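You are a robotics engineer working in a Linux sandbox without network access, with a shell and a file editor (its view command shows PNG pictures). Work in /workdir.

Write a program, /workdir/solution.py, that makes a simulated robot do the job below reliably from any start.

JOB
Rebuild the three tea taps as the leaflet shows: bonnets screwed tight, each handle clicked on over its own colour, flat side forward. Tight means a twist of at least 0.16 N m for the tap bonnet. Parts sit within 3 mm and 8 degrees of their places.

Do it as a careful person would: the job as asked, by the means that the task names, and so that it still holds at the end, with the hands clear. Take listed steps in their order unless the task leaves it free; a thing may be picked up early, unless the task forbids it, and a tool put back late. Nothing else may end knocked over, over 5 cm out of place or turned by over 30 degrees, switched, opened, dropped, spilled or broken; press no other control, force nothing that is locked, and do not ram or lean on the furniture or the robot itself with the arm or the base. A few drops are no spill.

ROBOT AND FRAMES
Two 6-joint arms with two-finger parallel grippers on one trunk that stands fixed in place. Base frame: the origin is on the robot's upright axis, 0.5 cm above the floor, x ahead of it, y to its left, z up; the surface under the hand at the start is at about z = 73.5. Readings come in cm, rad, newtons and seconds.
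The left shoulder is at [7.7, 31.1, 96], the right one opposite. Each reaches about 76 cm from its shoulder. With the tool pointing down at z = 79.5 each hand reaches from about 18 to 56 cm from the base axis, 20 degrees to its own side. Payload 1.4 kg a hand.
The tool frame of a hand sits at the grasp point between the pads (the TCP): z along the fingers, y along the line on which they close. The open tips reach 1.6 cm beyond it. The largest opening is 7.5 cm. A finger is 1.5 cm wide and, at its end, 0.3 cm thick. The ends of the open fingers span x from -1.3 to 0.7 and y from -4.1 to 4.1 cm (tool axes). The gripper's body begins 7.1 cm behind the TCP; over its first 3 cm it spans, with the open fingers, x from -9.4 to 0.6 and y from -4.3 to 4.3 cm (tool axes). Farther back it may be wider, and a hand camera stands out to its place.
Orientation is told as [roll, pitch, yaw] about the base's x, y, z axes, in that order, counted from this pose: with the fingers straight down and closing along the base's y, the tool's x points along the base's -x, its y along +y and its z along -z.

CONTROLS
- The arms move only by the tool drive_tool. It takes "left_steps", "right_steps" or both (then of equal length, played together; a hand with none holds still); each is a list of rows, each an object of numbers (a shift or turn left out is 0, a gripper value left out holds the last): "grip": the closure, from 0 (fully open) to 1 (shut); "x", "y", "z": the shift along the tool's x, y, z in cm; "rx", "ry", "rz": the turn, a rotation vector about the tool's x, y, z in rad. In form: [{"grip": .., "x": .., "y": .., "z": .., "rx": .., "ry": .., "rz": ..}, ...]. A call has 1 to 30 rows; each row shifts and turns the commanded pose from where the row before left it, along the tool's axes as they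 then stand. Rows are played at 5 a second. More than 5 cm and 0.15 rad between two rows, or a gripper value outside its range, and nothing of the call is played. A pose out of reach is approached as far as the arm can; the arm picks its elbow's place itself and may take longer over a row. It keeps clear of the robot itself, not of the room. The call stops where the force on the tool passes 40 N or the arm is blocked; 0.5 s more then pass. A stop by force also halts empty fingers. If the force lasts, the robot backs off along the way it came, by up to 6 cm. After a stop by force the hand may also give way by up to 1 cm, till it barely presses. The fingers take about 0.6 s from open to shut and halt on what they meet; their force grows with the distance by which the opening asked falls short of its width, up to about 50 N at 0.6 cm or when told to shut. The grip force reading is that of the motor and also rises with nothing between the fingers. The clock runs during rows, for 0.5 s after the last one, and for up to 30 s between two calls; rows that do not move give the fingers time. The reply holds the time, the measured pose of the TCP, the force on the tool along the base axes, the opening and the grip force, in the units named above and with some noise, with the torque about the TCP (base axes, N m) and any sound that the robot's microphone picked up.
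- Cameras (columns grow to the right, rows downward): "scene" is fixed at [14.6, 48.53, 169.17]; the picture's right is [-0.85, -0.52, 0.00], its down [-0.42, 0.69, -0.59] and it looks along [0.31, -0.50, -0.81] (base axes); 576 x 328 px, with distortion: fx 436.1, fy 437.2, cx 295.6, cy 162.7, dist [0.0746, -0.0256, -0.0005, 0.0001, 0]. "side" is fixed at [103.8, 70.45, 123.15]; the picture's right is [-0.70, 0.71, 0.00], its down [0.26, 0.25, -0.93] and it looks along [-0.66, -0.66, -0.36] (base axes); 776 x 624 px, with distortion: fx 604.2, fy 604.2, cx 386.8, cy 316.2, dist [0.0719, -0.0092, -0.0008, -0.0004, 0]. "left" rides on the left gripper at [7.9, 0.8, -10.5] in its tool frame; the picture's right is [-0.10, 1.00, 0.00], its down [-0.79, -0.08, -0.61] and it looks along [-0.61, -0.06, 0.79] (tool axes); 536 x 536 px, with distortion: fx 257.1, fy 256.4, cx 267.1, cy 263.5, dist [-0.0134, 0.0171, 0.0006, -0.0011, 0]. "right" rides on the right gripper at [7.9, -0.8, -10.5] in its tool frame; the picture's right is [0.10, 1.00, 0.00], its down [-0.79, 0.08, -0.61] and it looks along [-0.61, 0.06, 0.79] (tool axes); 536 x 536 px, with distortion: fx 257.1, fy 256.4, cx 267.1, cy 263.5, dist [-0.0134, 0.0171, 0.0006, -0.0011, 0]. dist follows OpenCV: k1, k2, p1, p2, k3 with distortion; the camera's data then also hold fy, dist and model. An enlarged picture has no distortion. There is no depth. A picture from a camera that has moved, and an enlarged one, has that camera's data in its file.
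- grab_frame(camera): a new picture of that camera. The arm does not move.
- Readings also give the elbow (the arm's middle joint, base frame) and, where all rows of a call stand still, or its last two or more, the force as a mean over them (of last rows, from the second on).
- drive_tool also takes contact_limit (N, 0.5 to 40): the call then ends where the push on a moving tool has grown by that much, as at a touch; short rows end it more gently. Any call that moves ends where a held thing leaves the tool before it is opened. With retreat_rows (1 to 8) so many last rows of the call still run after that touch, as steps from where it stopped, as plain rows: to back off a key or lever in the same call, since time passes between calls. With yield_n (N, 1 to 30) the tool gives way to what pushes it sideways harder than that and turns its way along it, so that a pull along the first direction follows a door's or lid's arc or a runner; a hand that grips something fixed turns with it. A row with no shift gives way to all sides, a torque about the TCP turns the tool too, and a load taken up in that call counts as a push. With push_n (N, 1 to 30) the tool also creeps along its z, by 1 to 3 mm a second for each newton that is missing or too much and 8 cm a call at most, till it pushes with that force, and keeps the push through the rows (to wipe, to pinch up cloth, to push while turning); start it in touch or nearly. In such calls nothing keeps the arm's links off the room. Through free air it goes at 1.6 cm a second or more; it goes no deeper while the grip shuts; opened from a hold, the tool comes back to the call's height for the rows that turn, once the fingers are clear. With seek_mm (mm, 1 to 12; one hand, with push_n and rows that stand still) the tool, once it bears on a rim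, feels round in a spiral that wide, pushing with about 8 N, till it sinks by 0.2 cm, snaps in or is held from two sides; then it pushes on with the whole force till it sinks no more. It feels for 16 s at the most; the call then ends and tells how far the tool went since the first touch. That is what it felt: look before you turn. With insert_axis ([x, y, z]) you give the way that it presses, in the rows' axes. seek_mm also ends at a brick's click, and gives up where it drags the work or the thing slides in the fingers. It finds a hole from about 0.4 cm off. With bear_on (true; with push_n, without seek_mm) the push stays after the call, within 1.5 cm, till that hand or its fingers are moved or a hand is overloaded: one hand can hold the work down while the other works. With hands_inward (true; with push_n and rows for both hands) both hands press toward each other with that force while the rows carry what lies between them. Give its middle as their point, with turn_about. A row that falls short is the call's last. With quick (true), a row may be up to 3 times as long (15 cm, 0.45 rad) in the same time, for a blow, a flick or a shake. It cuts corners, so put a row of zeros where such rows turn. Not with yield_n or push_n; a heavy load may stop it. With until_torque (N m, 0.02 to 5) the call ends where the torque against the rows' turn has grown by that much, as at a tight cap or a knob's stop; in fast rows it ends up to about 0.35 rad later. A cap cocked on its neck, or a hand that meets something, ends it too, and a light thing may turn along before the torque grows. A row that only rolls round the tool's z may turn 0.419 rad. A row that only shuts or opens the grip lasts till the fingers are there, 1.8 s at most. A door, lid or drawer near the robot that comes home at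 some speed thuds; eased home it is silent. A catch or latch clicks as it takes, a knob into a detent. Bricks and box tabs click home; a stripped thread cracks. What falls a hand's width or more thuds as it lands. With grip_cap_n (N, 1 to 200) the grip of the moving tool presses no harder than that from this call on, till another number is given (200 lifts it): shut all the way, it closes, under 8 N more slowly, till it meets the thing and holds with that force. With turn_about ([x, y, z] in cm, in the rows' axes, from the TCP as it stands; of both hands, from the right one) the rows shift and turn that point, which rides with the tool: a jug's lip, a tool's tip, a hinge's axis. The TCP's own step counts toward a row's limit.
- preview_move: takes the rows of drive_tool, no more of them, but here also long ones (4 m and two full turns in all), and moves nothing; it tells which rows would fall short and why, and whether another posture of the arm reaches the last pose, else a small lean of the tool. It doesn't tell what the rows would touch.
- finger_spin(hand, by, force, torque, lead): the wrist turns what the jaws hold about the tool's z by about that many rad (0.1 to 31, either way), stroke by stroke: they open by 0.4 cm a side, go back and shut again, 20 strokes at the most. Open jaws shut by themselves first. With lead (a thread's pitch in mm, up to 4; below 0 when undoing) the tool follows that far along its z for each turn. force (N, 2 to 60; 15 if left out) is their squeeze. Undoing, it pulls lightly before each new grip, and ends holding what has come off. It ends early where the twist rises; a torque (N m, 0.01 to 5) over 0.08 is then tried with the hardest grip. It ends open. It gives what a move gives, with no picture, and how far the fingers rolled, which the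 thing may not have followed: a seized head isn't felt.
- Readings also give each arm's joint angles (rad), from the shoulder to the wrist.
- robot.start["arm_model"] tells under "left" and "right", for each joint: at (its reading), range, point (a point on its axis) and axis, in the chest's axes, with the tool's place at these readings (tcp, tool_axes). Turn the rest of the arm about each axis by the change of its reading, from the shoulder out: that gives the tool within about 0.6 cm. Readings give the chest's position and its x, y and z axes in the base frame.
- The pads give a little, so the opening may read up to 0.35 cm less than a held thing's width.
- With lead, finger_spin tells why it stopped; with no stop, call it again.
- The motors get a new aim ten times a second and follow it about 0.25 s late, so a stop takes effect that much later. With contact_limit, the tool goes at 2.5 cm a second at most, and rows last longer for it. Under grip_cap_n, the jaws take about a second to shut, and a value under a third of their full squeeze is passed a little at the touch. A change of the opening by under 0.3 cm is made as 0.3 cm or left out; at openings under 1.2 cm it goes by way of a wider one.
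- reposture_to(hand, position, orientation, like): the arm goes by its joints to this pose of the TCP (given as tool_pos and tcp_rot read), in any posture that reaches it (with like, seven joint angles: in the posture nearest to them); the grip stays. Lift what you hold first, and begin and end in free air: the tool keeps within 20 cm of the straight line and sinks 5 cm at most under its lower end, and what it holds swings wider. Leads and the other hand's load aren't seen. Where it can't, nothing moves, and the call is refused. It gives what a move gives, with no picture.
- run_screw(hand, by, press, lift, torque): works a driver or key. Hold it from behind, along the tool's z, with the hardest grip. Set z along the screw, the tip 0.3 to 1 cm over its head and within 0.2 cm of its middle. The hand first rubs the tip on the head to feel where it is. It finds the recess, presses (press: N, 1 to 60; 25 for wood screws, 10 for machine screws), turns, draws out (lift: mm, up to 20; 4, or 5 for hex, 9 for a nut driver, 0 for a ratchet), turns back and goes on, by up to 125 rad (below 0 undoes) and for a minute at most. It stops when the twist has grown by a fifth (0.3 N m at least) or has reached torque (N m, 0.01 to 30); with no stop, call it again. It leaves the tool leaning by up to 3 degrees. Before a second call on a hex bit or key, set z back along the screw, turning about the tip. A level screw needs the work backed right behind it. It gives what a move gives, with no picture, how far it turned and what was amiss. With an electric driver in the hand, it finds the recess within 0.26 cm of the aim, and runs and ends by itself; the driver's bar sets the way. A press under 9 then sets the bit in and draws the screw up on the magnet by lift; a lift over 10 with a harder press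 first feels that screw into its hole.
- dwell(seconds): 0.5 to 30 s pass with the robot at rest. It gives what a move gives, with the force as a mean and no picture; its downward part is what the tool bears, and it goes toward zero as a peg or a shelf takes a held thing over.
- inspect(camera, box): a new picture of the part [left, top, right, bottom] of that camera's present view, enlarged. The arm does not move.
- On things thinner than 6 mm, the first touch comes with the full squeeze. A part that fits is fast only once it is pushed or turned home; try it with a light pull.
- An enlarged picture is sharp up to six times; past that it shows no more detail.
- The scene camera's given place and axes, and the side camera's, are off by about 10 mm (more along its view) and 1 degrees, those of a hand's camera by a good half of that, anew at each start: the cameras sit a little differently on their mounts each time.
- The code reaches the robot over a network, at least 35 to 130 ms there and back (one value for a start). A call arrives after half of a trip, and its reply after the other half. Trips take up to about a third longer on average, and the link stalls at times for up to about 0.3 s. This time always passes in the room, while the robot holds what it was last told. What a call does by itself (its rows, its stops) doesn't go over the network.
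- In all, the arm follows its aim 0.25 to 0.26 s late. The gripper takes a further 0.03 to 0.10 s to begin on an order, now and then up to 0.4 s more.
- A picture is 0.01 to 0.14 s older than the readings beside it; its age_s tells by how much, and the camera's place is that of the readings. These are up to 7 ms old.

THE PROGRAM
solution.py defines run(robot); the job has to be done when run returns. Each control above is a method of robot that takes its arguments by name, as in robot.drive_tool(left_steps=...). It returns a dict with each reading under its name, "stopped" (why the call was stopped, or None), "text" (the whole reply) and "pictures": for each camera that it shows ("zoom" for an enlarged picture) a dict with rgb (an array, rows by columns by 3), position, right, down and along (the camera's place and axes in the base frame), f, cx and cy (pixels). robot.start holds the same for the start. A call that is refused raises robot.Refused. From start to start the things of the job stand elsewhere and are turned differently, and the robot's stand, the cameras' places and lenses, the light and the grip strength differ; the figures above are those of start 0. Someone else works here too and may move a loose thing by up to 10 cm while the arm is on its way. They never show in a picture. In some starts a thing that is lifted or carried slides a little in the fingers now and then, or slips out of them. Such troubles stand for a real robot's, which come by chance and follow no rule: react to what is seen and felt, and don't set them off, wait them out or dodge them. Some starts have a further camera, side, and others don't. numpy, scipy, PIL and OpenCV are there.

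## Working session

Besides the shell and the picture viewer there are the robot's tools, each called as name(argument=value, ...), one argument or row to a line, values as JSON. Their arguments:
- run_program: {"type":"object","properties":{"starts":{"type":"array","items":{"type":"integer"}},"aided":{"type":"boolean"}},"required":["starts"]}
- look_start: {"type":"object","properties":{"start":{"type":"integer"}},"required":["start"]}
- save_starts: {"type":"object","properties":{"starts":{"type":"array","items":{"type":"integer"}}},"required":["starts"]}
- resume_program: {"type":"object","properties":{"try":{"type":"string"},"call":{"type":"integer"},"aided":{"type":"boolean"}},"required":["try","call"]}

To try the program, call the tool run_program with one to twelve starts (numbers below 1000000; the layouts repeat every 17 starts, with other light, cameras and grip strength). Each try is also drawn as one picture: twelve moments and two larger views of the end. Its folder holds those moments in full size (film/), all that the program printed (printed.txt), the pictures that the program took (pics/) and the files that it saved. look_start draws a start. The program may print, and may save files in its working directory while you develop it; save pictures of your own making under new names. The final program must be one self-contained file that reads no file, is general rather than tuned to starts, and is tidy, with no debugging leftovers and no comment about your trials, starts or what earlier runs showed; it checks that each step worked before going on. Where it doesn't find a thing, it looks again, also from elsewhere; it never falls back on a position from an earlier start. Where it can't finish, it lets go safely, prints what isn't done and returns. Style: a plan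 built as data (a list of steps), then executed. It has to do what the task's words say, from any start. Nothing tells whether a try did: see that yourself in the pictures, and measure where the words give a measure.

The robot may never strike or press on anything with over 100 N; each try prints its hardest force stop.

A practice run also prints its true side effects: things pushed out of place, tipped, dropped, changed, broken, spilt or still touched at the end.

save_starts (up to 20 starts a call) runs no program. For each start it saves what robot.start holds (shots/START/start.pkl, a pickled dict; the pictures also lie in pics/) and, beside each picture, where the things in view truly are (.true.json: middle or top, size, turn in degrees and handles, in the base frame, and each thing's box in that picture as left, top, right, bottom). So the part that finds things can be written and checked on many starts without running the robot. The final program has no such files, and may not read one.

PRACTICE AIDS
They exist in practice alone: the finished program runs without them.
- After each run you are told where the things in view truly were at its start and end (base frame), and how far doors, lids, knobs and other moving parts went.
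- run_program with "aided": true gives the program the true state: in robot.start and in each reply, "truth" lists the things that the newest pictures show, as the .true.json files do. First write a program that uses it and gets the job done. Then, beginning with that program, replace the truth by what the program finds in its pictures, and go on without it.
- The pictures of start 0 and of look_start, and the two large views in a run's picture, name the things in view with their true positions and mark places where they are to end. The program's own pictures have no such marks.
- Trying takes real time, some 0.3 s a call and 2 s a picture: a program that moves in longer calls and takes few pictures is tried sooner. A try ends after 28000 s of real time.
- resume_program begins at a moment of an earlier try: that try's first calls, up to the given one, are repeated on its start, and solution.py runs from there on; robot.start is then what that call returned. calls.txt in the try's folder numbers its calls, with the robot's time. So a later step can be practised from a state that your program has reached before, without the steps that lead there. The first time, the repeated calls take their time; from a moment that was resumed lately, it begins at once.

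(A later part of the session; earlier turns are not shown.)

```bash
cd /workdir/dev && cat m6_hand.py x2.py v.py util.py
```

```text
from m5_arm import *  #dev

# ---------------------------------------------------------------- a hand with its camera

PAD = np.array([-0.1, 0.0, 1.25])
TABLE_HEIGHT = 73.5
UPRIGHT_TILT = 23 * DEG


class Trouble(Exception):
    """A step did not work."""


def grip_pose(point, yaw, tilt):
    rotation = tool_rotation(yaw, tilt)
    return pose(point - rotation @ PAD, rotation)


class Hand(Arm):
    """An arm that sees. Readings are off by more than the parts allow, so it keeps the places of the
    stand and the boards as its own camera last showed them, and looks again after every longer move."""

    def __init__(self, robot, side, parts):
        super().__init__(robot, side)
        self.parts, self.places, self.seen_from = parts, {}, {}
        self.outward = 1 if side == "left" else -1
        self.wide = View(robot.start["pictures"][side])
        self.mount = inv(self.read) @ self.wide.stated

    @property
    def camera(self):
        return self.tool @ self.mount

    def frame(self, name):
        return self.tool if name == self.side else self.places[name]

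    def where(self, part):
        return self.frame(part.on) @ part.at

    def shape(self, name, but=None):
        """A board, the stand or this hand with the parts on it."""
        bare = hand_shape(round(self.opening, 1)) if name == self.side else FIXTURE_SHAPES[name]
        return bare + [s for part in self.parts if part.on == name and part is not but
                       for s in placed(part.shape, part.at)]

    def things(self, but=None):
        return [s for name, at in self.places.items() if name != but for s in placed(self.shape(name, but), at)]

    def sight(self, view, but=None):
        return Sight(view, self.camera, self.things(but) + placed(self.shape(self.side, but), self.tool))

    def picture(self, points=None):
        """The whole view, or an enlargement that holds these points."""
        low, high = np.zeros(2), self.wide.size
        if points is not None:
            pixels = self.wide.project(carry(inv(self.camera), points))
            half = np.clip(np.ptp(pixels, axis=0).max() / 2 + 22, 60, high.min() / 2)
            middle = np.clip((pixels.min(0) + pixels.max(0)) / 2, half, high - half)
            low, high = middle - half, middle + half
        reply = self.robot.inspect(camera=self.side, box=[int(edge) for edge in (*low, *high)])
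        note_pic(self, reply, mount=self.mount, places=dict(self.places), zoom=points is not None, parts=[(p.name, p.on, p.at, p.colour) for p in self.parts], fits=[])  #dev
        return View(reply["pictures"]["zoom"])

    def calibrate(self):
        """Finds how the camera sits on the hand from where it shows the fingers."""
        doubt = spread((0.35, 0.35, 0.7), 0.4 * DEG, self.mount)
        fit = locate(hand_shape(self.opening), np.eye(4), doubt, Sight(self.picture(), self.mount, ()), 36)
        say('mount', self.side, to_twist(fit.pose) * [1, 1, 1, 57, 57, 57], fit.support)  #dev
        if fit.support > 0.55:
            self.mount = inv(fit.pose) @ self.mount
        return fit.support > 0.55

    def anchor(self, name, at):
        """What stands on the table is level: any lean that it seems to have is the hand's."""
        level = about(self.tool[:3, 3], align(at[:3, 2], UP))
        self.skew = inv(self.read) @ level @ self.tool
        self.places[name], self.seen_from[name] = level @ at, self.tool

    def find(self, name, view):
        """Searches a picture for the stand or a board."""
        sight = self.sight(view, name)
        if name == "stand":
            guesses = match_pattern(sight, stand_pattern(), TABLE_HEIGHT + 1, np.arange(-60, 61, 5) * DEG)
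        else:
            spots = match_pattern(sight, board_pattern(), TABLE_HEIGHT + 1, np.arange(-45, 45, 5) * DEG)
            guesses = [spot @ flat_pose(0, 0, 0, k * np.pi / 2) for spot in spots for k in range(4)]
        fits = []
        for guess in (raised(guess, -1) for guess in guesses):
            doubt = spread(1.0, (0, 0, 0.1)) + spread(0.5, 3 * DEG, inv(guess) @ self.tool)
            fits.append(locate(self.shape(name), guess, doubt, sight, 10))
        fit = max(fits, key=lambda fit: fit.support * min(fit.count, 150))
        say('find', self.side, name, np.array([f.support for f in fits]), fit.count)  #dev
        found = fit.support > 0.5 and fit.count > 100
        if found:
            self.anchor(name, fit.pose)
        return found

    def look(self, name, view=None):
        """Measures the place of the stand or a board afresh."""
        guess, gone = self.places[name], to_twist(inv(self.seen_from[name]) @ self.tool)
        far = min(norm(gone[:3]) + 15 * norm(gone[3:]), 25)
        doubt = spread(0.15 + 0.04 * far, (0.3 + 0.07 * far) * DEG, inv(guess) @ self.tool)
        fit = locate(self.shape(name), guess, doubt, self.sight(view or self.picture(), name), 8 + far)
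        note_fit(name, fit)  #dev
        say('   look', len(LOG) - 1, name, fit.support, fit.count, 'shift', carry(fit.pose @ inv(guess), self.tool[:3, 3]) - self.tool[:3, 3], to_twist(inv(guess) @ fit.pose)[3:] / DEG)  #dev
        if fit.support > 0.45:
            self.anchor(name, fit.pose)
        return fit.support > 0.45

    def examine(self, part, doubt, reach=0.5):
        """Fits a part to an enlarged picture; doubt is a covariance in the part's frame."""
        guess = self.where(part)
        view = self.picture(corners_of(placed(part.shape, guess)))
        pixels = reach * view.f / norm((guess - self.camera)[:3, 3])
        fit = locate(part.shape, guess, doubt, self.sight(view, part), pixels)
        note_fit(self.parts.index(part), fit)  #dev
        say('   examine', len(LOG) - 1, part.name, part.on, fit.support, fit.count, 'moved(tool)', (fit.pose - guess)[:3, 3] @ self.tool[:3, :3], turn_vector((fit.pose @ inv(guess))[:3, :3]) @ self.tool[:3, :3] / DEG, true_near(part, fit.pose))  #dev
        return fit._replace(pose=inv(self.frame(part.on)) @ fit.pose)

    def outline(self, opening):
        """Points all over the fingers, the gripper's body and the camera."""
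        points = [carry(self.mount, list(itertools.product((-2, 0, 2), (-2, 0, 2), (-3, 0.5))))]
        for solid, _ in hand_shape(opening):
            for corners in (block.points for block in getattr(solid, "solids", [solid])):
                points += [(a + b) / 2 for a, b in itertools.combinations_with_replacement(corners, 2)]
        return np.unique(np.vstack(points).round(1), axis=0)

    def clearance(self, poses, points, but=None):
        """For each pose of the tool, how far these points of it stay from the table and the things."""
        places = np.vstack([carry(p, points) for p in poses])
        table = min(self.places.values(), key=lambda at: norm((at - poses[0])[:3, 3]))[2, 3]
        gaps = np.minimum(distance_to(self.things(but), places), places[:, 2] - table)
        return gaps.reshape(len(poses), -1).min(1)

    def travel(self, goal, opening=None):
        """Up, across and down, as high as it takes to stay clear of things."""
        load = [corners_of(placed(part.shape, part.at))[::3] for part in self.parts if part.on == self.side]
        points = np.vstack([self.outline(round(max(self.opening, opening or 0), 1)), *load])
        ends = (self.tool, goal)
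        for height in min(end[2, 3] for end in ends) + np.arange(0, 30, 1.5):
            tops = [raised(end, max(height - end[2, 3], 0)) for end in ends]
            if self.clearance(self.line(*tops, 1.5), points).min() > 1.8:
                break
        self.go(*tops, goal, opening=opening)
def radial(hand, point):
    return np.arctan2(*(point - hand.chain.points[0])[1::-1])

def grips(hand, point, yaws, tilts, opening, but=None):
    options = list(itertools.product(tilts, yaws))
    poses = [grip_pose(point, yaw, tilt) for tilt, yaw in options]
    margin = np.minimum(hand.chain.margin([p @ inv(hand.skew) for p in poses]), hand.chain.margin([raised(p, 6) @ inv(hand.skew) for p in poses]))
    gap = hand.clearance([raised(p,.3) for p in poses], hand.outline(opening), but)
    tilt, yaw = np.transpose(options)
    cost = (tilt - UPRIGHT_TILT) ** 2 * 2 + 0.5 * (yaw - 0.7*radial(hand, point)) ** 2 + 8 * np.maximum(0.35 - margin, 0) ** 2 + 3 * np.maximum(0.7 - gap, 0) ** 2
    return np.where(margin > 0.03, cost, np.inf).reshape(len(tilts), -1)

def servo(hand, name, goal, point, within=.08, tries=4):
    for k in range(tries):
        hand.settle(goal(), point, within)
        hand.look(name)
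        miss = carry(goal(), point) - carry(hand.tool, point)
        say('   servo miss', miss)
        if norm(miss * (1, 1, .5)) < within * 1.3: break

def lower(hand, goal, point, step=.35):
    stuck=0
    for k in range(30):
        left = hand.tool[2, 3] - goal[2, 3]
        if left < .08: return True
        z=hand.tool[2,3]
        hand.follow([raised(goal, max(left - step, 0))], push=np.r_[0,0,-2.*stuck,0,0,0], learn=0)
        say('      lower', len(LOG)-1, carry(hand.tool, point) - carry(goal, point), hand.force, hand.opening)
        stuck=stuck+1 if z-hand.tool[2,3]<.1 else 0
        if stuck>=3: return False

TILTS = np.arange(8, 54, 5) * DEG
YAWS = np.arange(-80, 81, 10) * DEG
def pick(hand, part, tap):
    kind = part.kind; board = part.on; opening = kind.width + (1.0 if part.name=='bonnet' else 1.6)
    point = lambda: carry(hand.where(part), UP * kind.hold)
    end = carry(hand.places['stand'], (0, TAPS[tap], kind.seat + kind.hold+1.5))
    y1, y2 = ([yaw_of(hand.where(part))], [yaw_of(hand.places['stand'])]) if part.name == 'handle' else (YAWS, YAWS)
    a, b = grips(hand, point(), y1, TILTS, opening, part), grips(hand, end, y2, TILTS, opening, 'stand')
    k = np.argmin(a.min(1) + b.min(1)); tilt = TILTS[k]; yaw = y1[a[k].argmin()] - yaw_of(hand.places[board]); yaw2 = y2[b[k].argmin()] - yaw_of(hand.places['stand'])
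    say('PICK', part.name, 'tilt', tilt / DEG, 'yaw', yaw / DEG, yaw2 / DEG, a[k].min(), b[k].min())
    goal = lambda: grip_pose(point(), yaw + yaw_of(hand.places[board]), tilt)
    top = corners_of(part.shape)[:, 2].max() - kind.hold + .7
    hand.travel(raised(goal(), top + 3.5), opening)
    hand.look(board)
    servo(hand, board, lambda: raised(goal(), top + .6), PAD, .12, 2)
    fit = hand.examine(part, spread((.15, .15, .02), (.003, .003, .05)))
    part.at = fit.pose
    hand.go(raised(goal(),.2), step=.5)
    servo(hand, board, goal, PAD)
    at = hand.where(part)
    hand.grip(0,kind.squeeze)
    say('   closed', hand.opening, hand.reply[hand.side + '_gripper_force'], hand.reply['time'], carry(hand.tool,PAD)-point())
    hand.look(board)
    old=part.at
    part.on, part.at = hand.side, inv(hand.tool) @ hand.where(part)
    part.at[1, 3] -= carry(part.at, UP * kind.hold)[1]
    inhand = lambda: spread((.1, .05, .1), (.015, .04, .015), inv(part.at) @ pose(PAD))
    hand.examine(part, inhand())
    hand.go(raised(hand.tool, 2.5), step=.5)
    hand.examine(part, inhand())
    if hand.opening<kind.width-.5:
        part.on,part.at=board,old;hand.go(raised(hand.tool,3));return pick(hand,part,tap)
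    part.at = part.at @ flat_pose(0,0,0,yaw_of(inv(part.at)))
    seat = lambda z: hand.places['stand'] @ flat_pose(0, TAPS[tap], z, yaw2) @ inv(part.at)
    clear=dict(plug=9.7,stem=10.5,spring=STEM[0]+4,bonnet=STEM[0]+4,handle=STEM[0]+4)[part.name]
    hand.travel(seat(clear + 3.5))
    hand.look('stand');assert hand.opening>kind.width-.5
    part.at = hand.examine(part, inhand()).pose
    foot = part.at[:3, 3]
    servo(hand, 'stand', lambda: seat(clear + .4), foot)
    if part.name=='bonnet':
        hand.go(seat(clear-1.2),step=.4);servo(hand, 'stand', lambda: seat(clear -1.2), foot)
    hand.examine(part, inhand())
    depth=dict(plug=8.8,stem=8.8,spring=max(9.1,STEM[0]+.4),bonnet=8.5,handle=11)[part.name]
    ok=lower(hand, seat(depth), foot)
    hand.look('stand');fit=hand.examine(part, inhand())
    say('   lowered', ok, (inv(hand.places['stand'])@hand.tool@fit.pose)[:3,3])
    if part.name=='handle':
        for F in(8,12,16,20,25,30):
            g=seat(depth);g[2,3]=hand.tool[2,3]
            hand.follow([g],push=np.r_[0,0,-F,0,0,0],learn=0);say('   push',F,carry(inv(hand.places['stand'])@hand.tool,foot),hand.force)
            if 'click' in hand.reply['text']: break
        hand.examine(part, inhand())
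    if part.name=='bonnet':
        axis=carry(hand.places['stand'],(0,TAPS[tap],0));g=hand.tool
        for k in range(1,5):
            p=about(axis,turn(-UP*k*.15))@g;p[2,3]=hand.tool[2,3]
            hand.follow([p],push=np.r_[0,0,-4,0,0,0],learn=0);say('   turn',carry(inv(hand.places['stand'])@hand.tool,foot),hand.force,hand.torque)
        hand.examine(part, inhand())
    part.on, part.at = 'stand', flat_pose(0, TAPS[tap], (inv(hand.places['stand'])@hand.tool@fit.pose)[2,3])
    hand.grip(opening)
    hand.go(raised(hand.tool, 4), step=.7)
    hand.look('stand')
    fit=hand.examine(part, spread((.05,.05,1),.02),1);say('   now at',fit.pose[:3,3]);part.at=fit.pose
    if part.name=='plug': part.at=flat_pose(0,TAPS[tap],7.2)
STEM=[9.]
def setup(robot):
    parts = [Part(name, kind.board, pose((kind.column, y, BOARD_TOP[kind.board]))) for name, kind in KINDS.items() for y in BOARD_ROWS]
    L, R = hands = [Hand(robot, side, parts) for side in ('left', 'right')]
    for hand, board in zip(hands, BOARD_TOP):
        hand.go(pose((32, 25 * hand.outward, 96), tool_rotation(0, -5 * DEG)));hand.calibrate()
        hand.go(pose((34, 18 * hand.outward, 98), tool_rotation(0, 25 * DEG)), opening=0)
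        v = hand.picture();hand.find(board, v);hand.find('stand', v)
    return parts,L,R
def park(hand): hand.travel(pose((30,33*hand.outward,96),tool_rotation(0,20*DEG)))
def run(robot):
    parts,L,R=setup(robot)
    park(R)
    for k in(1,4,7): pick(L,parts[k],'yellow')
    park(L)
    pick(R,parts[10],'yellow')
    screw(R,parts[10],'yellow')
    parts[14].colour='yellow'
    pick(R,parts[14],'yellow')
def screw(hand,part,tap):
    point=lambda:carry(hand.places['stand'],(0,TAPS[tap],part.at[2,3]+1.))
    Y=np.arange(-80,111,5)*DEG;best=None
    for tilt in np.arange(13,44,5)*DEG:
        P=[grip_pose(point(),y,tilt) for y in Y]
        ok=(hand.chain.margin([p@inv(hand.skew) for p in P])>.2)&(hand.clearance(P,hand.outline(5.6),part)>.6)
        say('tilt',tilt/DEG,Y[ok][[0,-1]]/DEG if ok.any() else None,ok.sum())
        if best is None or min(ok.sum(),19)>best[0]: best=(min(ok.sum(),19),tilt,Y[ok])
    _,tilt,Y=best;mid=Y.mean();half=min(np.ptp(Y)/2,45*DEG);a,b=mid+half,mid-half
    for stroke in range(10):
        goal=lambda:grip_pose(point(),a,tilt)
        if stroke==0: hand.travel(raised(goal(),4),5.6);hand.look('stand');hand.go(goal(),step=.7)
        else: hand.follow([grip_pose(point(),y,tilt) for y in np.linspace(yaw_of(hand.tool),a,14)])
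        servo(hand,'stand',goal,PAD,.12,2)
        fit=hand.examine(part,spread((.1,.1,.3),(.05,.05,.02)));part.at=fit.pose
        say('STROKE',stroke,fit.pose[:3,3],lean_of(fit.pose)/DEG)
        hand.grip(0,12);base=None
        Ys=np.linspace(a,b,7)
        for y0,y1 in zip(Ys,Ys[1:]):
            z=hand.tool[2,3];P=[grip_pose(point(),y,tilt) for y in np.linspace(y0,y1,4)[1:]]
            hand.follow([raised(p,z-p[2,3]) for p in P],push=np.r_[0,0,-3,0,0,0],learn=0)
            tz=(hand.torque+np.cross(hand.tool[:3,3]-carry(hand.tool,PAD),hand.force)/100)[2]
            say('      tw',y1/DEG,'lag',(yaw_of(hand.tool)-y1)/DEG,'tz',tz,carry(hand.tool,PAD)-point(),hand.force,hand.opening)
            if tz>.3: break
        hand.grip(5.6)
        if tz>.3: break
    hand.go(raised(hand.tool,4),step=.7);hand.look('stand')
    fit=hand.examine(part,spread((.1,.1,.3),(.05,.05,.02)));part.at=fit.pose;say('END',fit.pose[:3,3])
"""v.py run idx... [-h H] [-c cols] [-n]: pictures of a log with their fits"""
import sys;sys.path.insert(0,'/workdir/dev')
from util import *
from m4_vision import *
def mkparts(e):
    P=[]
    for n,on,at,c in e['parts']:
        p=Part(n,on,at);p.colour=c;P.append(p)
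    return P
def draw(e,plain=False):
    v=view(e);im=v.rgb.copy();tool=e['read']@e['skew'];cam=tool@e['mount'];P=mkparts(e)
    H=placed(hand_shape(round(e['w'],1)),tool)
    for what,at,sup in ([] if plain else e['fits']):
        sh=P[what].shape if isinstance(what,int) else FIXTURE_SHAPES[what]+[s for p in P if p.on==what for s in placed(p.shape,p.at)]
        overlay(v,sh,at,cam,H,im=im,spacing=7)
    if not plain: overlay(v,hand_shape(e['w']),tool,cam,col=(255,255,0),im=im,spacing=9)
    return im
if __name__=='__main__':
    a=sys.argv[1:];o={}
    for k in('-h','-c'):
        if k in a: i=a.index(k);o[k]=int(a[i+1]);del a[i:i+2]
    plain='-n' in a;a=[x for x in a if x!='-n']
    ims=[];lab=[]
    for x in a:
        if '_' in x: L=log(x);continue
        i=int(x)
        while L[i]['kind']!='pic': i+=1
        ims.append(draw(L[i],plain));lab.append(i)
    show(ims,cols=o.get('-c',4),labels=lab,h=o.get('-h',360))
import pickle,numpy as np,cv2,glob,sys,os
sys.path.insert(0,'/workdir')
from PIL import Image
np.set_printoptions(precision=3,suppress=True,linewidth=200)
def pics(d): return [e for e in pickle.load(open(f'/workdir/runs/{d}/log.pkl','rb')) if e['kind']=='pic']
def show(ims,out='a',cols=3,labels=None,flip=True,h=None):
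    L=[]
    for k,i in enumerate(ims):
        i=np.ascontiguousarray(i[::-1,::-1] if flip else i).copy()
        if h: i=cv2.resize(i,(int(i.shape[1]*h/i.shape[0]),h),interpolation=cv2.INTER_AREA if h<i.shape[0] else cv2.INTER_CUBIC)
        if labels is not None:
            cv2.putText(i,str(labels[k]),(4,16),0,.5,(0,0,0),3);cv2.putText(i,str(labels[k]),(4,16),0,.5,(255,255,0),1)
        L.append(i)
    W=max(i.shape[1] for i in L);H=max(i.shape[0] for i in L);cols=min(cols,len(L));M=np.zeros((H*((len(L)+cols-1)//cols),W*cols,3),np.uint8)
    for k,i in enumerate(L): M[k//cols*H:k//cols*H+i.shape[0],k%cols*W:k%cols*W+i.shape[1]]=i
    Image.fromarray(M).save(f'/workdir/tmp/{out}.png')
def overlay(view,shape,at,cam,others=(),col=(0,255,0),k=1,im=None,spacing=4):
    from m4_vision import Trace,Sight
    if im is None: im=cv2.resize(view.rgb,None,fx=k,fy=k,interpolation=cv2.INTER_CUBIC)
    t=Trace(shape,at,Sight(view,cam,others),spacing)
    for p in t.pixels: cv2.circle(im,tuple((((p+.5)*k-.5)*16).astype(int).tolist()),10,col,-1,cv2.LINE_AA,4)
    return im
def undist(p):
    K=np.array([[p['f'],0,p['cx']-.3],[0,p.get('fy',p['f']),p['cy']-.3],[0,0,1]]);K2=K.copy();K2[1,1]=p['f']
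    return {**p,'rgb':cv2.undistort(p['rgb'],K,np.array(p['dist'],float),None,K2)}
def plot(series,out='a',W=1400,H=170):
    ims=[]
    for S in series:
        im=np.full((H,W,3),255,np.uint8);lo=min(np.min(s) for s in S);hi=max(np.max(s) for s in S)+1e-9
        Y=lambda s:H-8-(np.array(s)-lo)/(hi-lo)*(H-16)
        cv2.line(im,(0,int(Y(0))),(W,int(Y(0))),(200,200,200));cv2.line(im,(0,H-1),(W,H-1),(0,0,0))
        for s,c in zip(S,[(0,0,255),(255,0,0),(0,160,0),(0,0,0)]):
            p=np.c_[np.linspace(50,W-5,len(s)),Y(s)].astype(np.int32);cv2.polylines(im,[p],False,c,1,cv2.LINE_AA)
            for q in p: cv2.circle(im,tuple(q.tolist()),2,c,-1)
        cv2.putText(im,'%.3g'%hi,(0,14),0,.4,(0,0,0));cv2.putText(im,'%.3g'%lo,(0,H-6),0,.4,(0,0,0));ims.append(im)
    Image.fromarray(np.vstack(ims)).save(f'/workdir/tmp/{out}.png')
def log(d):
    L=pickle.load(open(glob.glob(f'/workdir/runs/{d}')[0]+'/log.pkl','rb'))
    return L
def rgb(e):
    r=e['pic']['rgb'];return r if r.ndim==3 else cv2.imdecode(r,1)
def view(e):
    from m4_vision import View
    return View({**e['pic'],'rgb':rgb(e)})
def scatter(sets,out='a',S=400,cols=3):
    ims=[]
    for pts,lim in sets:
        im=np.full((S,S,3),255,np.uint8);cv2.line(im,(0,S//2),(S,S//2),(180,)*3);cv2.line(im,(S//2,0),(S//2,S),(180,)*3);cv2.line(im,(0,S),(S,0),(220,)*3);cv2.rectangle(im,(0,0),(S-1,S-1),(0,0,0))
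        for P,c in zip(pts,[(0,0,255),(255,0,0),(0,160,0),(0,0,0)]):
            for x,y in P: cv2.circle(im,(int(S/2+x/lim*S/2),int(S/2-y/lim*S/2)),2,c,-1)
        cv2.putText(im,'+-%g'%lim,(3,14),0,.4,(0,0,0));ims.append(im)
    show(ims,out,cols,flip=False)
```

View /workdir/start0/pics/000_scene.png

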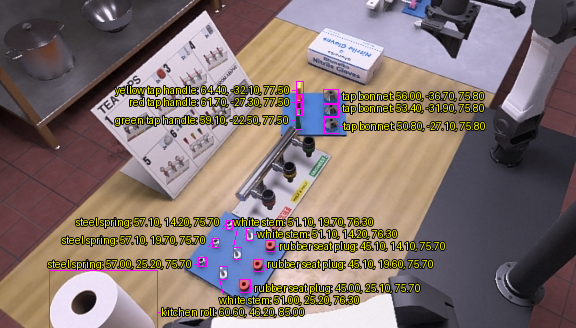

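View /workdir/start0/pics/000_side.png

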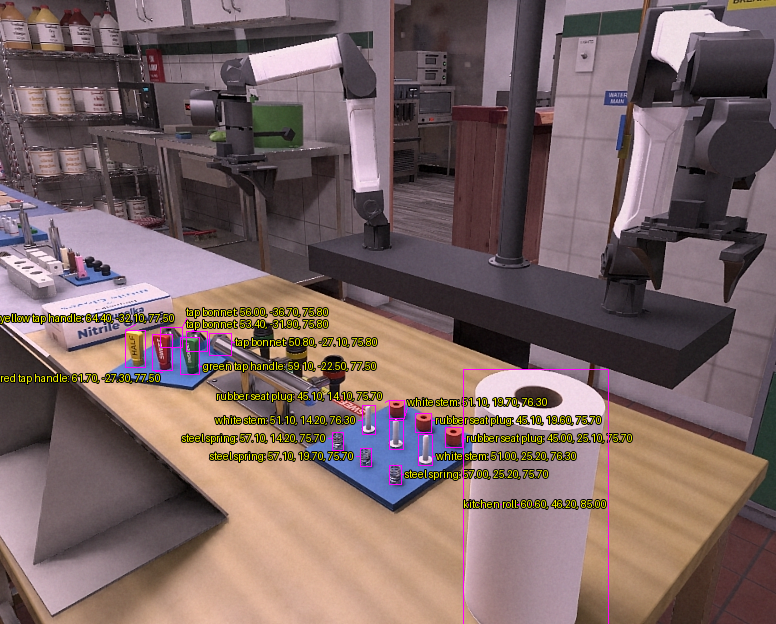

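```bash
cd /workdir && ls runs/010_start0 runs/010_start0/film tmp | head -80; cat shots/0/pics/*scene*.true.json | head -c 6000; echo; grep -v -E 'look|servo' runs/010_start17/out.txt | cut -c1-200 | head -120
```

```text
runs/010_start0:
calls.txt
film
film.png
log.pkl
out.txt
pics
printed.txt
solution.py

runs/010_start0/film:
00_0s.png
01_27s.png
02_51s.png
03_85s.png
04_107s.png
05_134s.png
06_166s.png
07_207s.png
08_257s.png
09_359s.png
10_443s.png
11_521s.png

tmp:
a.png
b.png
ba.pkl
c.png
d.png
e.png
init.pkl
{"time_s": 0.0, "things": [{"name": "rubber seat plug", "centre": [45.0, 25.1, 75.7], "size": [2.3, 2.3, 2.0], "yaw": -89.0, "tilt": 0, "foot_top_z": [74.7, 76.7], "box": [239, 279, 250, 292]}, {"name": "white stem", "centre": [51.0, 25.2, 76.3], "size": [1.9, 1.9, 4.8], "yaw": -89.0, "tilt": 0, "foot_top_z": [73.9, 78.7], "box": [219, 266, 227, 279]}, {"name": "steel spring", "centre": [57.0, 25.2, 75.7], "size": [1.5, 1.5, 2.0], "yaw": -89.0, "tilt": 0, "foot_top_z": [74.7, 76.7], "box": [198, 257, 206, 266]}, {"name": "rubber seat plug", "centre": [45.1, 19.6, 75.7], "size": [2.3, 2.3, 2.0], "yaw": -89.0, "tilt": 0, "foot_top_z": [74.7, 76.7], "box": [253, 259, 263, 271]}, {"name": "white stem", "centre": [51.1, 19.7, 76.3], "size": [1.9, 1.9, 4.8], "yaw": -89.0, "tilt": 0, "foot_top_z": [73.9, 78.7], "box": [233, 247, 241, 259]}, {"name": "steel spring", "centre": [57.1, 19.7, 75.7], "size": [1.5, 1.5, 2.0], "yaw": -89.0, "tilt": 0, "foot_top_z": [74.7, 76.7], "box": [212, 238, 219, 247]}, {"name": "rubber seat plug", "centre": [45.1, 14.1, 75.7], "size": [2.3, 2.3, 2.0], "yaw": -89.0, "tilt": 0, "foot_top_z": [74.7, 76.7], "box": [265, 240, 275, 251]}, {"name": "white stem", "centre": [51.1, 14.2, 76.3], "size": [1.9, 1.9, 4.8], "yaw": -89.0, "tilt": 0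, "foot_top_z": [73.9, 78.7], "box": [246, 228, 253, 240]}, {"name": "steel spring", "centre": [57.1, 14.2, 75.7], "size": [1.5, 1.5, 2.0], "yaw": -89.0, "tilt": 0, "foot_top_z": [74.7, 76.7], "box": [226, 220, 232, 229]}, {"name": "tap bonnet", "centre": [50.8, -27.1, 75.8], "size": [4.2, 4.2, 3.0], "yaw": -61.0, "tilt": 0, "foot_top_z": [74.3, 77.3], "box": [324, 116, 339, 133]}, {"name": "red tap handle", "centre": [61.7, -27.3, 77.5], "size": [2.9, 1.9, 6.4], "yaw": -61.0, "tilt": 0, "foot_top_z": [74.3, 80.7], "box": [296, 94, 302, 115]}, {"name": "tap bonnet", "centre": [53.4, -31.9, 75.8], "size": [4.2, 4.2, 3.0], "yaw": -61.0, "tilt": 0, "foot_top_z": [74.3, 77.3], "box": [323, 103, 338, 117]}, {"name": "yellow tap handle", "centre": [64.4, -32.1, 77.5], "size": [2.9, 1.9, 6.4], "yaw": -61.0, "tilt": 0, "foot_top_z": [74.3, 80.7], "box": [296, 81, 303, 102]}, {"name": "tap bonnet", "centre": [56.0, -36.7, 75.8], "size": [4.2, 4.2, 3.0], "yaw": -61.0, "tilt": 0, "foot_top_z": [74.3, 77.3], "box": [323, 89, 338, 104]}, {"name": "green tap handle", "centre": [59.1, -22.5, 77.5], "size": [2.9, 1.9, 6.4], "yaw": -61.0, "tilt": 0, "foot_top_z": [74.3, 80.7], "box": [295, 108, 301, 129]}, {"name": "kitchen roll", "centre": [60.6, 46.2, 85.0], "size": [11.2, 11.2, 23.0], "yaw": -91.0, "tilt": 0, "foot_top_z": [73.5, 96.5], "box": [49, 270, 157, 333]}]}
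mount left [ 0.45 -0.34  0.22 -0.38  0.36  0.62] 0.87
   pattern 0.77 [50.  20.5 74.5] -5.00
   pattern 0.47 [49.5 15.5 74.5] -5.00
   pattern 0.44 [56.  20.  74.5] -5.00
find left drain board [0.69 0.36 0.48 0.35 0.39 0.23 0.25 0.29 0.2  0.26 0.25 0.25] 326
   pattern 0.72 [49.  -3.5 74.5] -5.00
   pattern 0.42 [61.5 -5.5 74.5] 15.00
   pattern 0.41 [78.5 64.5 74.5] 45.00
find left stand [0.67 0.19 0.06] 402
mount right [ 0.78 -0.16 -0.93 -0.09 -0.49 -0.13] 0.75
   pattern 0.76 [ 56.  -29.   74.5] 30.00
   pattern 0.51 [49.5 18.5 74.5] 10.00
   pattern 0.49 [ 68.  -56.   74.5] -30.00
find right peg board [0.63 0.24 0.26 0.24 0.19 0.21 0.23 0.2  0.18 0.16 0.18 0.15] 292
   pattern 0.68 [49.5 -4.  74.5] 0.00
   pattern 0.43 [62.5 -4.  74.5] -20.00
   pattern 0.38 [ 63.  -61.5  74.5] 45.00
find right stand [0.61 0.13 0.1 ] 443
PICK plug tilt 28.00 yaw -7.53 -25.90 0.02 0.02
   examine 13 plug drain board 0.64 271 moved(tool) [ 0.01 -0.01 -0.  ] [ 0.   -0.05 -0.  ] TRUE [45.1, 19.6, 76.0] tilt 0 yaw -89.0 d [ 0.2  0.2 -0.6]
   closed 2.12 10.60 27.60 [-0.05  0.04 -0.17]
   examine 22 plug left 0.45 172 moved(tool) [-0.13 -0.    0.19] [-0.14 -0.17  0.08] TRUE [45.1, 19.7, 76.0] tilt 0 yaw -89.0 d [ 0.5  0.1 -0.7]
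   examine 24 plug left 0.47 214 moved(tool) [-0.06 -0.    0.1 ] [-0.13  0.1   0.07] TRUE [45.1, 19.6, 78.5] tilt 0 yaw -89.0 d [ 0.4  0.2 -0.6]
   examine 27 plug left 0.43 214 moved(tool) [-0.06 -0.    0.09] [-0.08  0.11  0.05] TRUE [48.9, -4.2, 88.0] tilt 1 yaw -108.0 d [ 0.5  0.1 -0.3]
   examine 42 plug left 0.45 214 moved(tool) [ 0.02 -0.   -0.03] [ 0.14  0.43 -0.07] TRUE [50.2, -3.6, 84.9] tilt 0 yaw -106.0 d [ 0.6  0.3 -0.2]
      lower 43 [-0.05  0.01  0.96] [ 2.  -1.9  0.3] 2.11
      lower 44 [ 0.02 -0.05  0.36] [-1.3  1.3 -0.1] 2.11
      lower 45 [ 0.09 -0.07  0.36] [ 1.3 -1.2  3.5] 2.11
      lower 46 [ 0.05 -0.09  0.32] [ 1.5 -1.   5.7] 2.11
      lower 47 [ 0.03 -0.07  0.24] [-0.6  0.   5.2] 2.11
   examine 49 plug left 0.45 137 moved(tool) [-0.1  -0.01  0.13] [ 0.08  0.09 -0.03] TRUE [50.3, -3.6, 84.0] tilt 0 yaw -106.0 d [ 0.7  0.2 -0.4]
   lowered False [ 0.26 -0.11  9.12]
   examine 54 plug stand 0.68 205 moved(tool) [-0.05  0.03 -0.14] [ 0.2  -0.05 -0.11] TRUE [50.3, -3.6, 84.0] tilt 0 yaw -106.0 d [ 0.5  0.3 -0.1]
   now at [-0.01  0.04  9.27]
PICK stem tilt 33.00 yaw -7.41 -26.11 0.06 0.06
   examine 59 stem drain board 0.79 186 moved(tool) [ 0.   -0.   -0.03] [ 0.01 -0.01 -0.01] TRUE [51.1, 19.7, 76.6] tilt 0 yaw -89.0 d [ 0.2  0.  -0.6]
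   closed 0.71 23.20 69.90 [-0.07  0.1  -0.1 ]
   examine 70 stem left 0.79 113 moved(tool) [ 0.   -0.02 -0.02] [ 0.37 -0.14 -0.24] TRUE [51.1, 19.7, 76.6] tilt 0 yaw -89.0 d [ 0.2 -0.  -0.6]
   examine 72 stem left 0.74 189 moved(tool) [-0.   -0.01 -0.  ] [ 0.27  0.04 -0.18] TRUE [51.0, 19.8, 79.0] tilt 0 yaw -89.0 d [ 0.3 -0.  -0.6]
   examine 75 stem left 0.68 186 moved(tool) [-0.   -0.   -0.01] [ 0.28  0.12 -0.19] TRUE [50.2, -3.5, 89.7] tilt 1 yaw -109.0 d [ 0.4  0.2 -0.3]
   examine 80 stem left 0.74 187 moved(tool) [0. 0. 0.] [-0.19 -0.18  0.13] TRUE [50.4, -3.7, 86.3] tilt 0 yaw -109.0 d [ 0.3  0.2 -0.3]
      lower 81 [0.02 0.01 1.63] [ 0.8  0.  -0.3] 0.71
      lower 82 [ 0.03 -0.04  1.2 ] [ 1.  -1.5 -0.2] 0.71
      lower 83 [-0.01 -0.02  0.8 ] [-0.8  1.3  0.4] 0.71
      lower 84 [ 0.19 -0.    0.64] [ 0.9 -1.   1.1] 0.71
      lower 85 [ 0.08 -0.08  0.6 ] [-0.3  0.1  1.1] 0.71
      lower 86 [-0.1   0.12  0.05] [-0.2 -1.   6.4] 0.71
   examine 88 stem left 0.85 45 moved(tool) [ 0.1   0.01 -0.11] [-0.15  1.23  0.1 ] TRUE [50.2, -3.6, 84.4] tilt 0 yaw -109.0 d [ 0.3  0.3 -0.3]
   lowered True [-0.23  0.17  8.97]
   examine 93 stem stand 0.83 120 moved(tool) [ 0.01 -0.   -0.14] [ 0.14 -1.72 -0.1 ] TRUE [50.2, -3.6, 84.4] tilt 0 yaw -109.0 d [ 0.4  0.2 -0.1]
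   now at [-0.08  0.04  9.08]
PICK spring tilt 28.00 yaw -7.40 -35.98 0.02 0.05
   examine 99 spring drain board 0.56 294 moved(tool) [-0.02  0.01  0.01] [0.05 0.02 0.3 ] TRUE [57.1, 19.8, 76.0] tilt 0 yaw -89.0 d [ 0.3  0.1 -0.5]
   closed 1.46 12.10 104.60 [ 0.02 -0.11  0.04]
   examine 107 spring left 0.55 293 moved(tool) [-0.01  0.02 -0.02] [-0.35  0.04  0.13] TRUE [57.1, 19.7, 76.0] tilt 0 yaw -88.0 d [ 0.2  0.1 -0.5]
   examine 109 spring left 0.59 300 moved(tool) [ 0.04  0.02 -0.09] [-0.28  0.1   0.06] TRUE [57.0, 19.8, 78.2] tilt 0 yaw -88.0 d [ 0.2  0.1 -0.4]
   examine 112 spring left 0.59 300 moved(tool) [ 0.04  0.02 -0.08] [-0.24  0.17 -0.01] TRUE [50.4, -3.8, 92.0] tilt 1 yaw -118.0 d [ 0.4  0.2 -0.2]
   examine 126 spring left 0.56 301 moved(tool) [ 0.01 -0.   -0.01] [-0.07  0.03 -0.11] TRUE [50.3, -3.7, 88.1] tilt 0 yaw -118.0 d [ 0.5  0.4 -0.2]
      lower 127 [-0.06 -0.06  3.46] [ 0.7 -2.3  0.3] 1.46
      lower 128 [-0.07 -0.07  3.17] [ 2.3 -1.4 -0.3] 1.46
      lower 129 [0.08 0.13 2.64] [ 3.  -1.9  1. ] 1.46
      lower 130 [-0.11  0.03  2.02] [-0.3  0.8 -0.3] 1.46
      lower 131 [-0.05  0.16  1.27] [-2.5  1.7 -0.8] 1.46
      lower 132 [-0.07  0.08  0.76] [-2.5  1.   0.5] 1.46
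      lower 133 [0.01 0.08 0.49] [-0.7 -0.5 -0.1] 1.46
      lower 134 [-0.    0.04 -0.  ] [-0.4 -0.5  1.5] 1.46
   examine 136 spring left 0.49 194 moved(tool) [ 0.04 -0.01 -0.07] [ 0.35 -0.08 -0.26] TRUE [50.4, -3.5, 84.2] tilt 0 yaw -118.0 d [ 0.4  0.3 -0.2]
   lowered True [0.03 0.2  9.51]
   examine 141 spring stand 0.50 169 moved(tool) [0.06 0.14 0.13] [ 0.85 -0.24 -0.06] TRUE [50.4, -3.6, 84.1] tilt 0 yaw -120.0 d [ 0.5  0.4 -0.1]
   now at [0.09 0.11 9.37]
PICK bonnet tilt 23.00 yaw -40.00 19.77 0.01 0.00
   examine 150 bonnet peg board 0.48 411 moved(tool) [ 0.04 -0.01 -0.08] [-0.05  0.07  0.02] TRUE [53.4, -31.9, 76.1] tilt 0 yaw -61.0 d [ 0.2 -0.2 -0.4]
   closed 4.10 24.80 170.10 [-0.06 -0.19 -0.08]
   examine 179 bonnet right 0.56 348 moved(tool) [ 0.01 -0.01  0.  ] [ 0.26 -0.22 -0.11] TRUE [53.4, -32.0, 76.1] tilt 0 yaw -61.0 d [ 0.2 -0.1 -0.4]
   examine 181 bonnet right 0.44 457 moved(tool) [ 0.02 -0.02 -0.01] [ 0.27 -0.1  -0.11] TRUE [53.2, -32.0, 78.4] tilt 0 yaw -61.0 d [ 0.2 -0.1 -0.3]
   examine 184 bonnet right 0.45 455 moved(tool) [ 0.01 -0.03 -0.  ] [ 0.5  -0.11 -0.21] TRUE [50.2, -3.6, 91.9] tilt 1 yaw -32.0 d [ 0.2 -0.1 -0.3]
   examine 225 bonnet right 0.49 458 moved(tool) [ 0.02  0.01 -0.02] [-0.14  0.2   0.06] TRUE [50.4, -3.7, 87.2] tilt 0 yaw -31.0 d [ 0.1  0.  -0.2]
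      lower 226 [0.13 0.03 3.14] [ 0.2  0.5 -0.2] 4.10
      lower 227 [ 0.   -0.05  2.97] [-1.8 -1.  -0.3] 4.10
      lower 228 [-0.02 -0.01  2.67] [-2.1 -1.5 -1.1] 4.10
      lower 229 [0.12 0.01 2.36] [-1.6 -0.9  0.4] 4.10
      lower 230 [0.06 0.03 2.31] [ 1.  -0.2  0.7] 4.10
      lower 231 [-0.45 -0.28  1.3 ] [-3.9 -1.3  0.4] 4.11
      lower 232 [0.08 0.05 1.27] [0.9 0.5 0.8] 4.10
      lower 233 [ 0.03 -0.06  0.86] [ 0.  -0.4  1.1] 4.11
      lower 234 [ 0.03 -0.02  0.87] [ 1.2 -1.4  1.7] 4.10
      lower 235 [ 0.02 -0.02  0.83] [2.  0.4 4.5] 4.10
      lower 236 [ 0.01 -0.05  0.79] [-3.  -2.2  5.3] 4.10
   examine 238 bonnet right 0.43 398 moved(tool) [ 0.01  0.01 -0.  ] [-0.12  0.35  0.05] TRUE [50.3, -3.7, 84.7] tilt 0 yaw -31.0 d [ 0.1 -0.  -0.3]
   lowered False [-0.03 -0.01  9.41]
   turn [-0.08 -0.01  9.46] [-0.2 -0.4  1.5] [-0.14  0.04  0.08]
   turn [-0.08 -0.06  9.43] [-1.8 -0.5  1.5] [-0.29 -0.01  0.06]
   turn [-0.09 -0.05  9.45] [-1.3 -0.4  2.8] [-0.17  0.04  0.04]
   turn [-0.11 -0.1   9.44] [-0.9 -0.2  1.8] [-0.38  0.12  0.05]
   examine 243 bonnet right 0.47 396 moved(tool) [ 0.02 -0.   -0.02] [ 0.25  0.81 -0.1 ] TRUE [50.3, -3.7, 84.7] tilt 0 yaw -65.0 d [ 0.  -0.1 -0.3]
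   examine 248 bonnet stand 0.51 454 moved(tool) [ 0.04 -0.01  0.04] [ 0.19  0.46 -0.08] TRUE [50.3, -3.7, 84.7] tilt 0 yaw -66.0 d [ 0.1 -0.1 -0.2]
   now at [-0.02 -0.01  9.39]
tilt 13.00 [-25.  90.] 24
tilt 18.00 [-40. 105.] 30
tilt 23.00 [-45. 110.] 32
tilt 28.00 [-45. 110.] 32
tilt 33.00 [-45. 110.] 32
tilt 38.00 [-50. 110.] 33
tilt 43.00 [-45. 110.] 32
   examine 255 bonnet stand 0.52 500 moved(tool) [ 0.01 -0.02 -0.01] [ 0.54 -0.22 -0.13] TRUE [50.3, -3.7, 84.7] tilt 0 yaw -66.0 d [ 0.1 -0.1 -0.1]
STROKE 0 [-0.   -0.02  9.39] 0.09
      tw 62.50 lag 0.45 tz 0.01 [0.01 0.   0.2 ] [3.7 0.7 3.6] 4.11
      tw 47.50 lag 0.36 tz 0.05 [ 0.06 -0.05  0.18] [2.4 1.4 2.6] 4.11
      tw 32.50 lag 0.21 tz 0.03 [ 0.05 -0.1   0.13] [-3.3 -2.   0.4] 4.11
      tw 17.50 lag 0.09 tz 0.05 [ 0.05 -0.14  0.11] [-2.5 -0.5  1.4] 4.11
      tw 2.50 lag 0.48 tz 0.07 [ 0.   -0.12  0.12] [2.8 0.8 2.4] 4.11
      tw -12.50 lag 0.38 tz 0.09 [-0.01 -0.23  0.05] [-1.1  0.   2.1] 4.11
   examine 271 bonnet stand 0.48 495 moved(tool) [0.01 0.   0.05] [-0.04 -0.03  0.01] TRUE [50.3, -3.7, 84.6] tilt 0 yaw -155.0 d [-0.   0.1 -0. ]
STROKE 1 [-0.   -0.02  9.34] 0.07
      tw 62.50 lag 0.30 tz 0.06 [ 0.03 -0.09  0.14] [1.9 0.9 1.1] 4.11
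      tw 47.50 lag 0.25 tz 0.02 [ 0.15 -0.28  0.15] [4.6 2.  3.3] 4.11
      tw 32.50 lag 0.63 tz 0.06 [ 0.06 -0.17  0.1 ] [2.7 0.6 3.7] 4.11
      tw 17.50 lag 0.37 tz 0.05 [ 0.13 -0.31  0.09] [3.1 0.9 3.1] 4.11
      tw 2.50 lag 0.30 tz 0.07 [-0.01 -0.17  0.06] [3.2 1.3 3.6] 4.11
      tw -12.50 lag 0.26 tz 0.06 [ 0.03 -0.29 -0.02] [-2.  -1.5  4.2] 4.11
```

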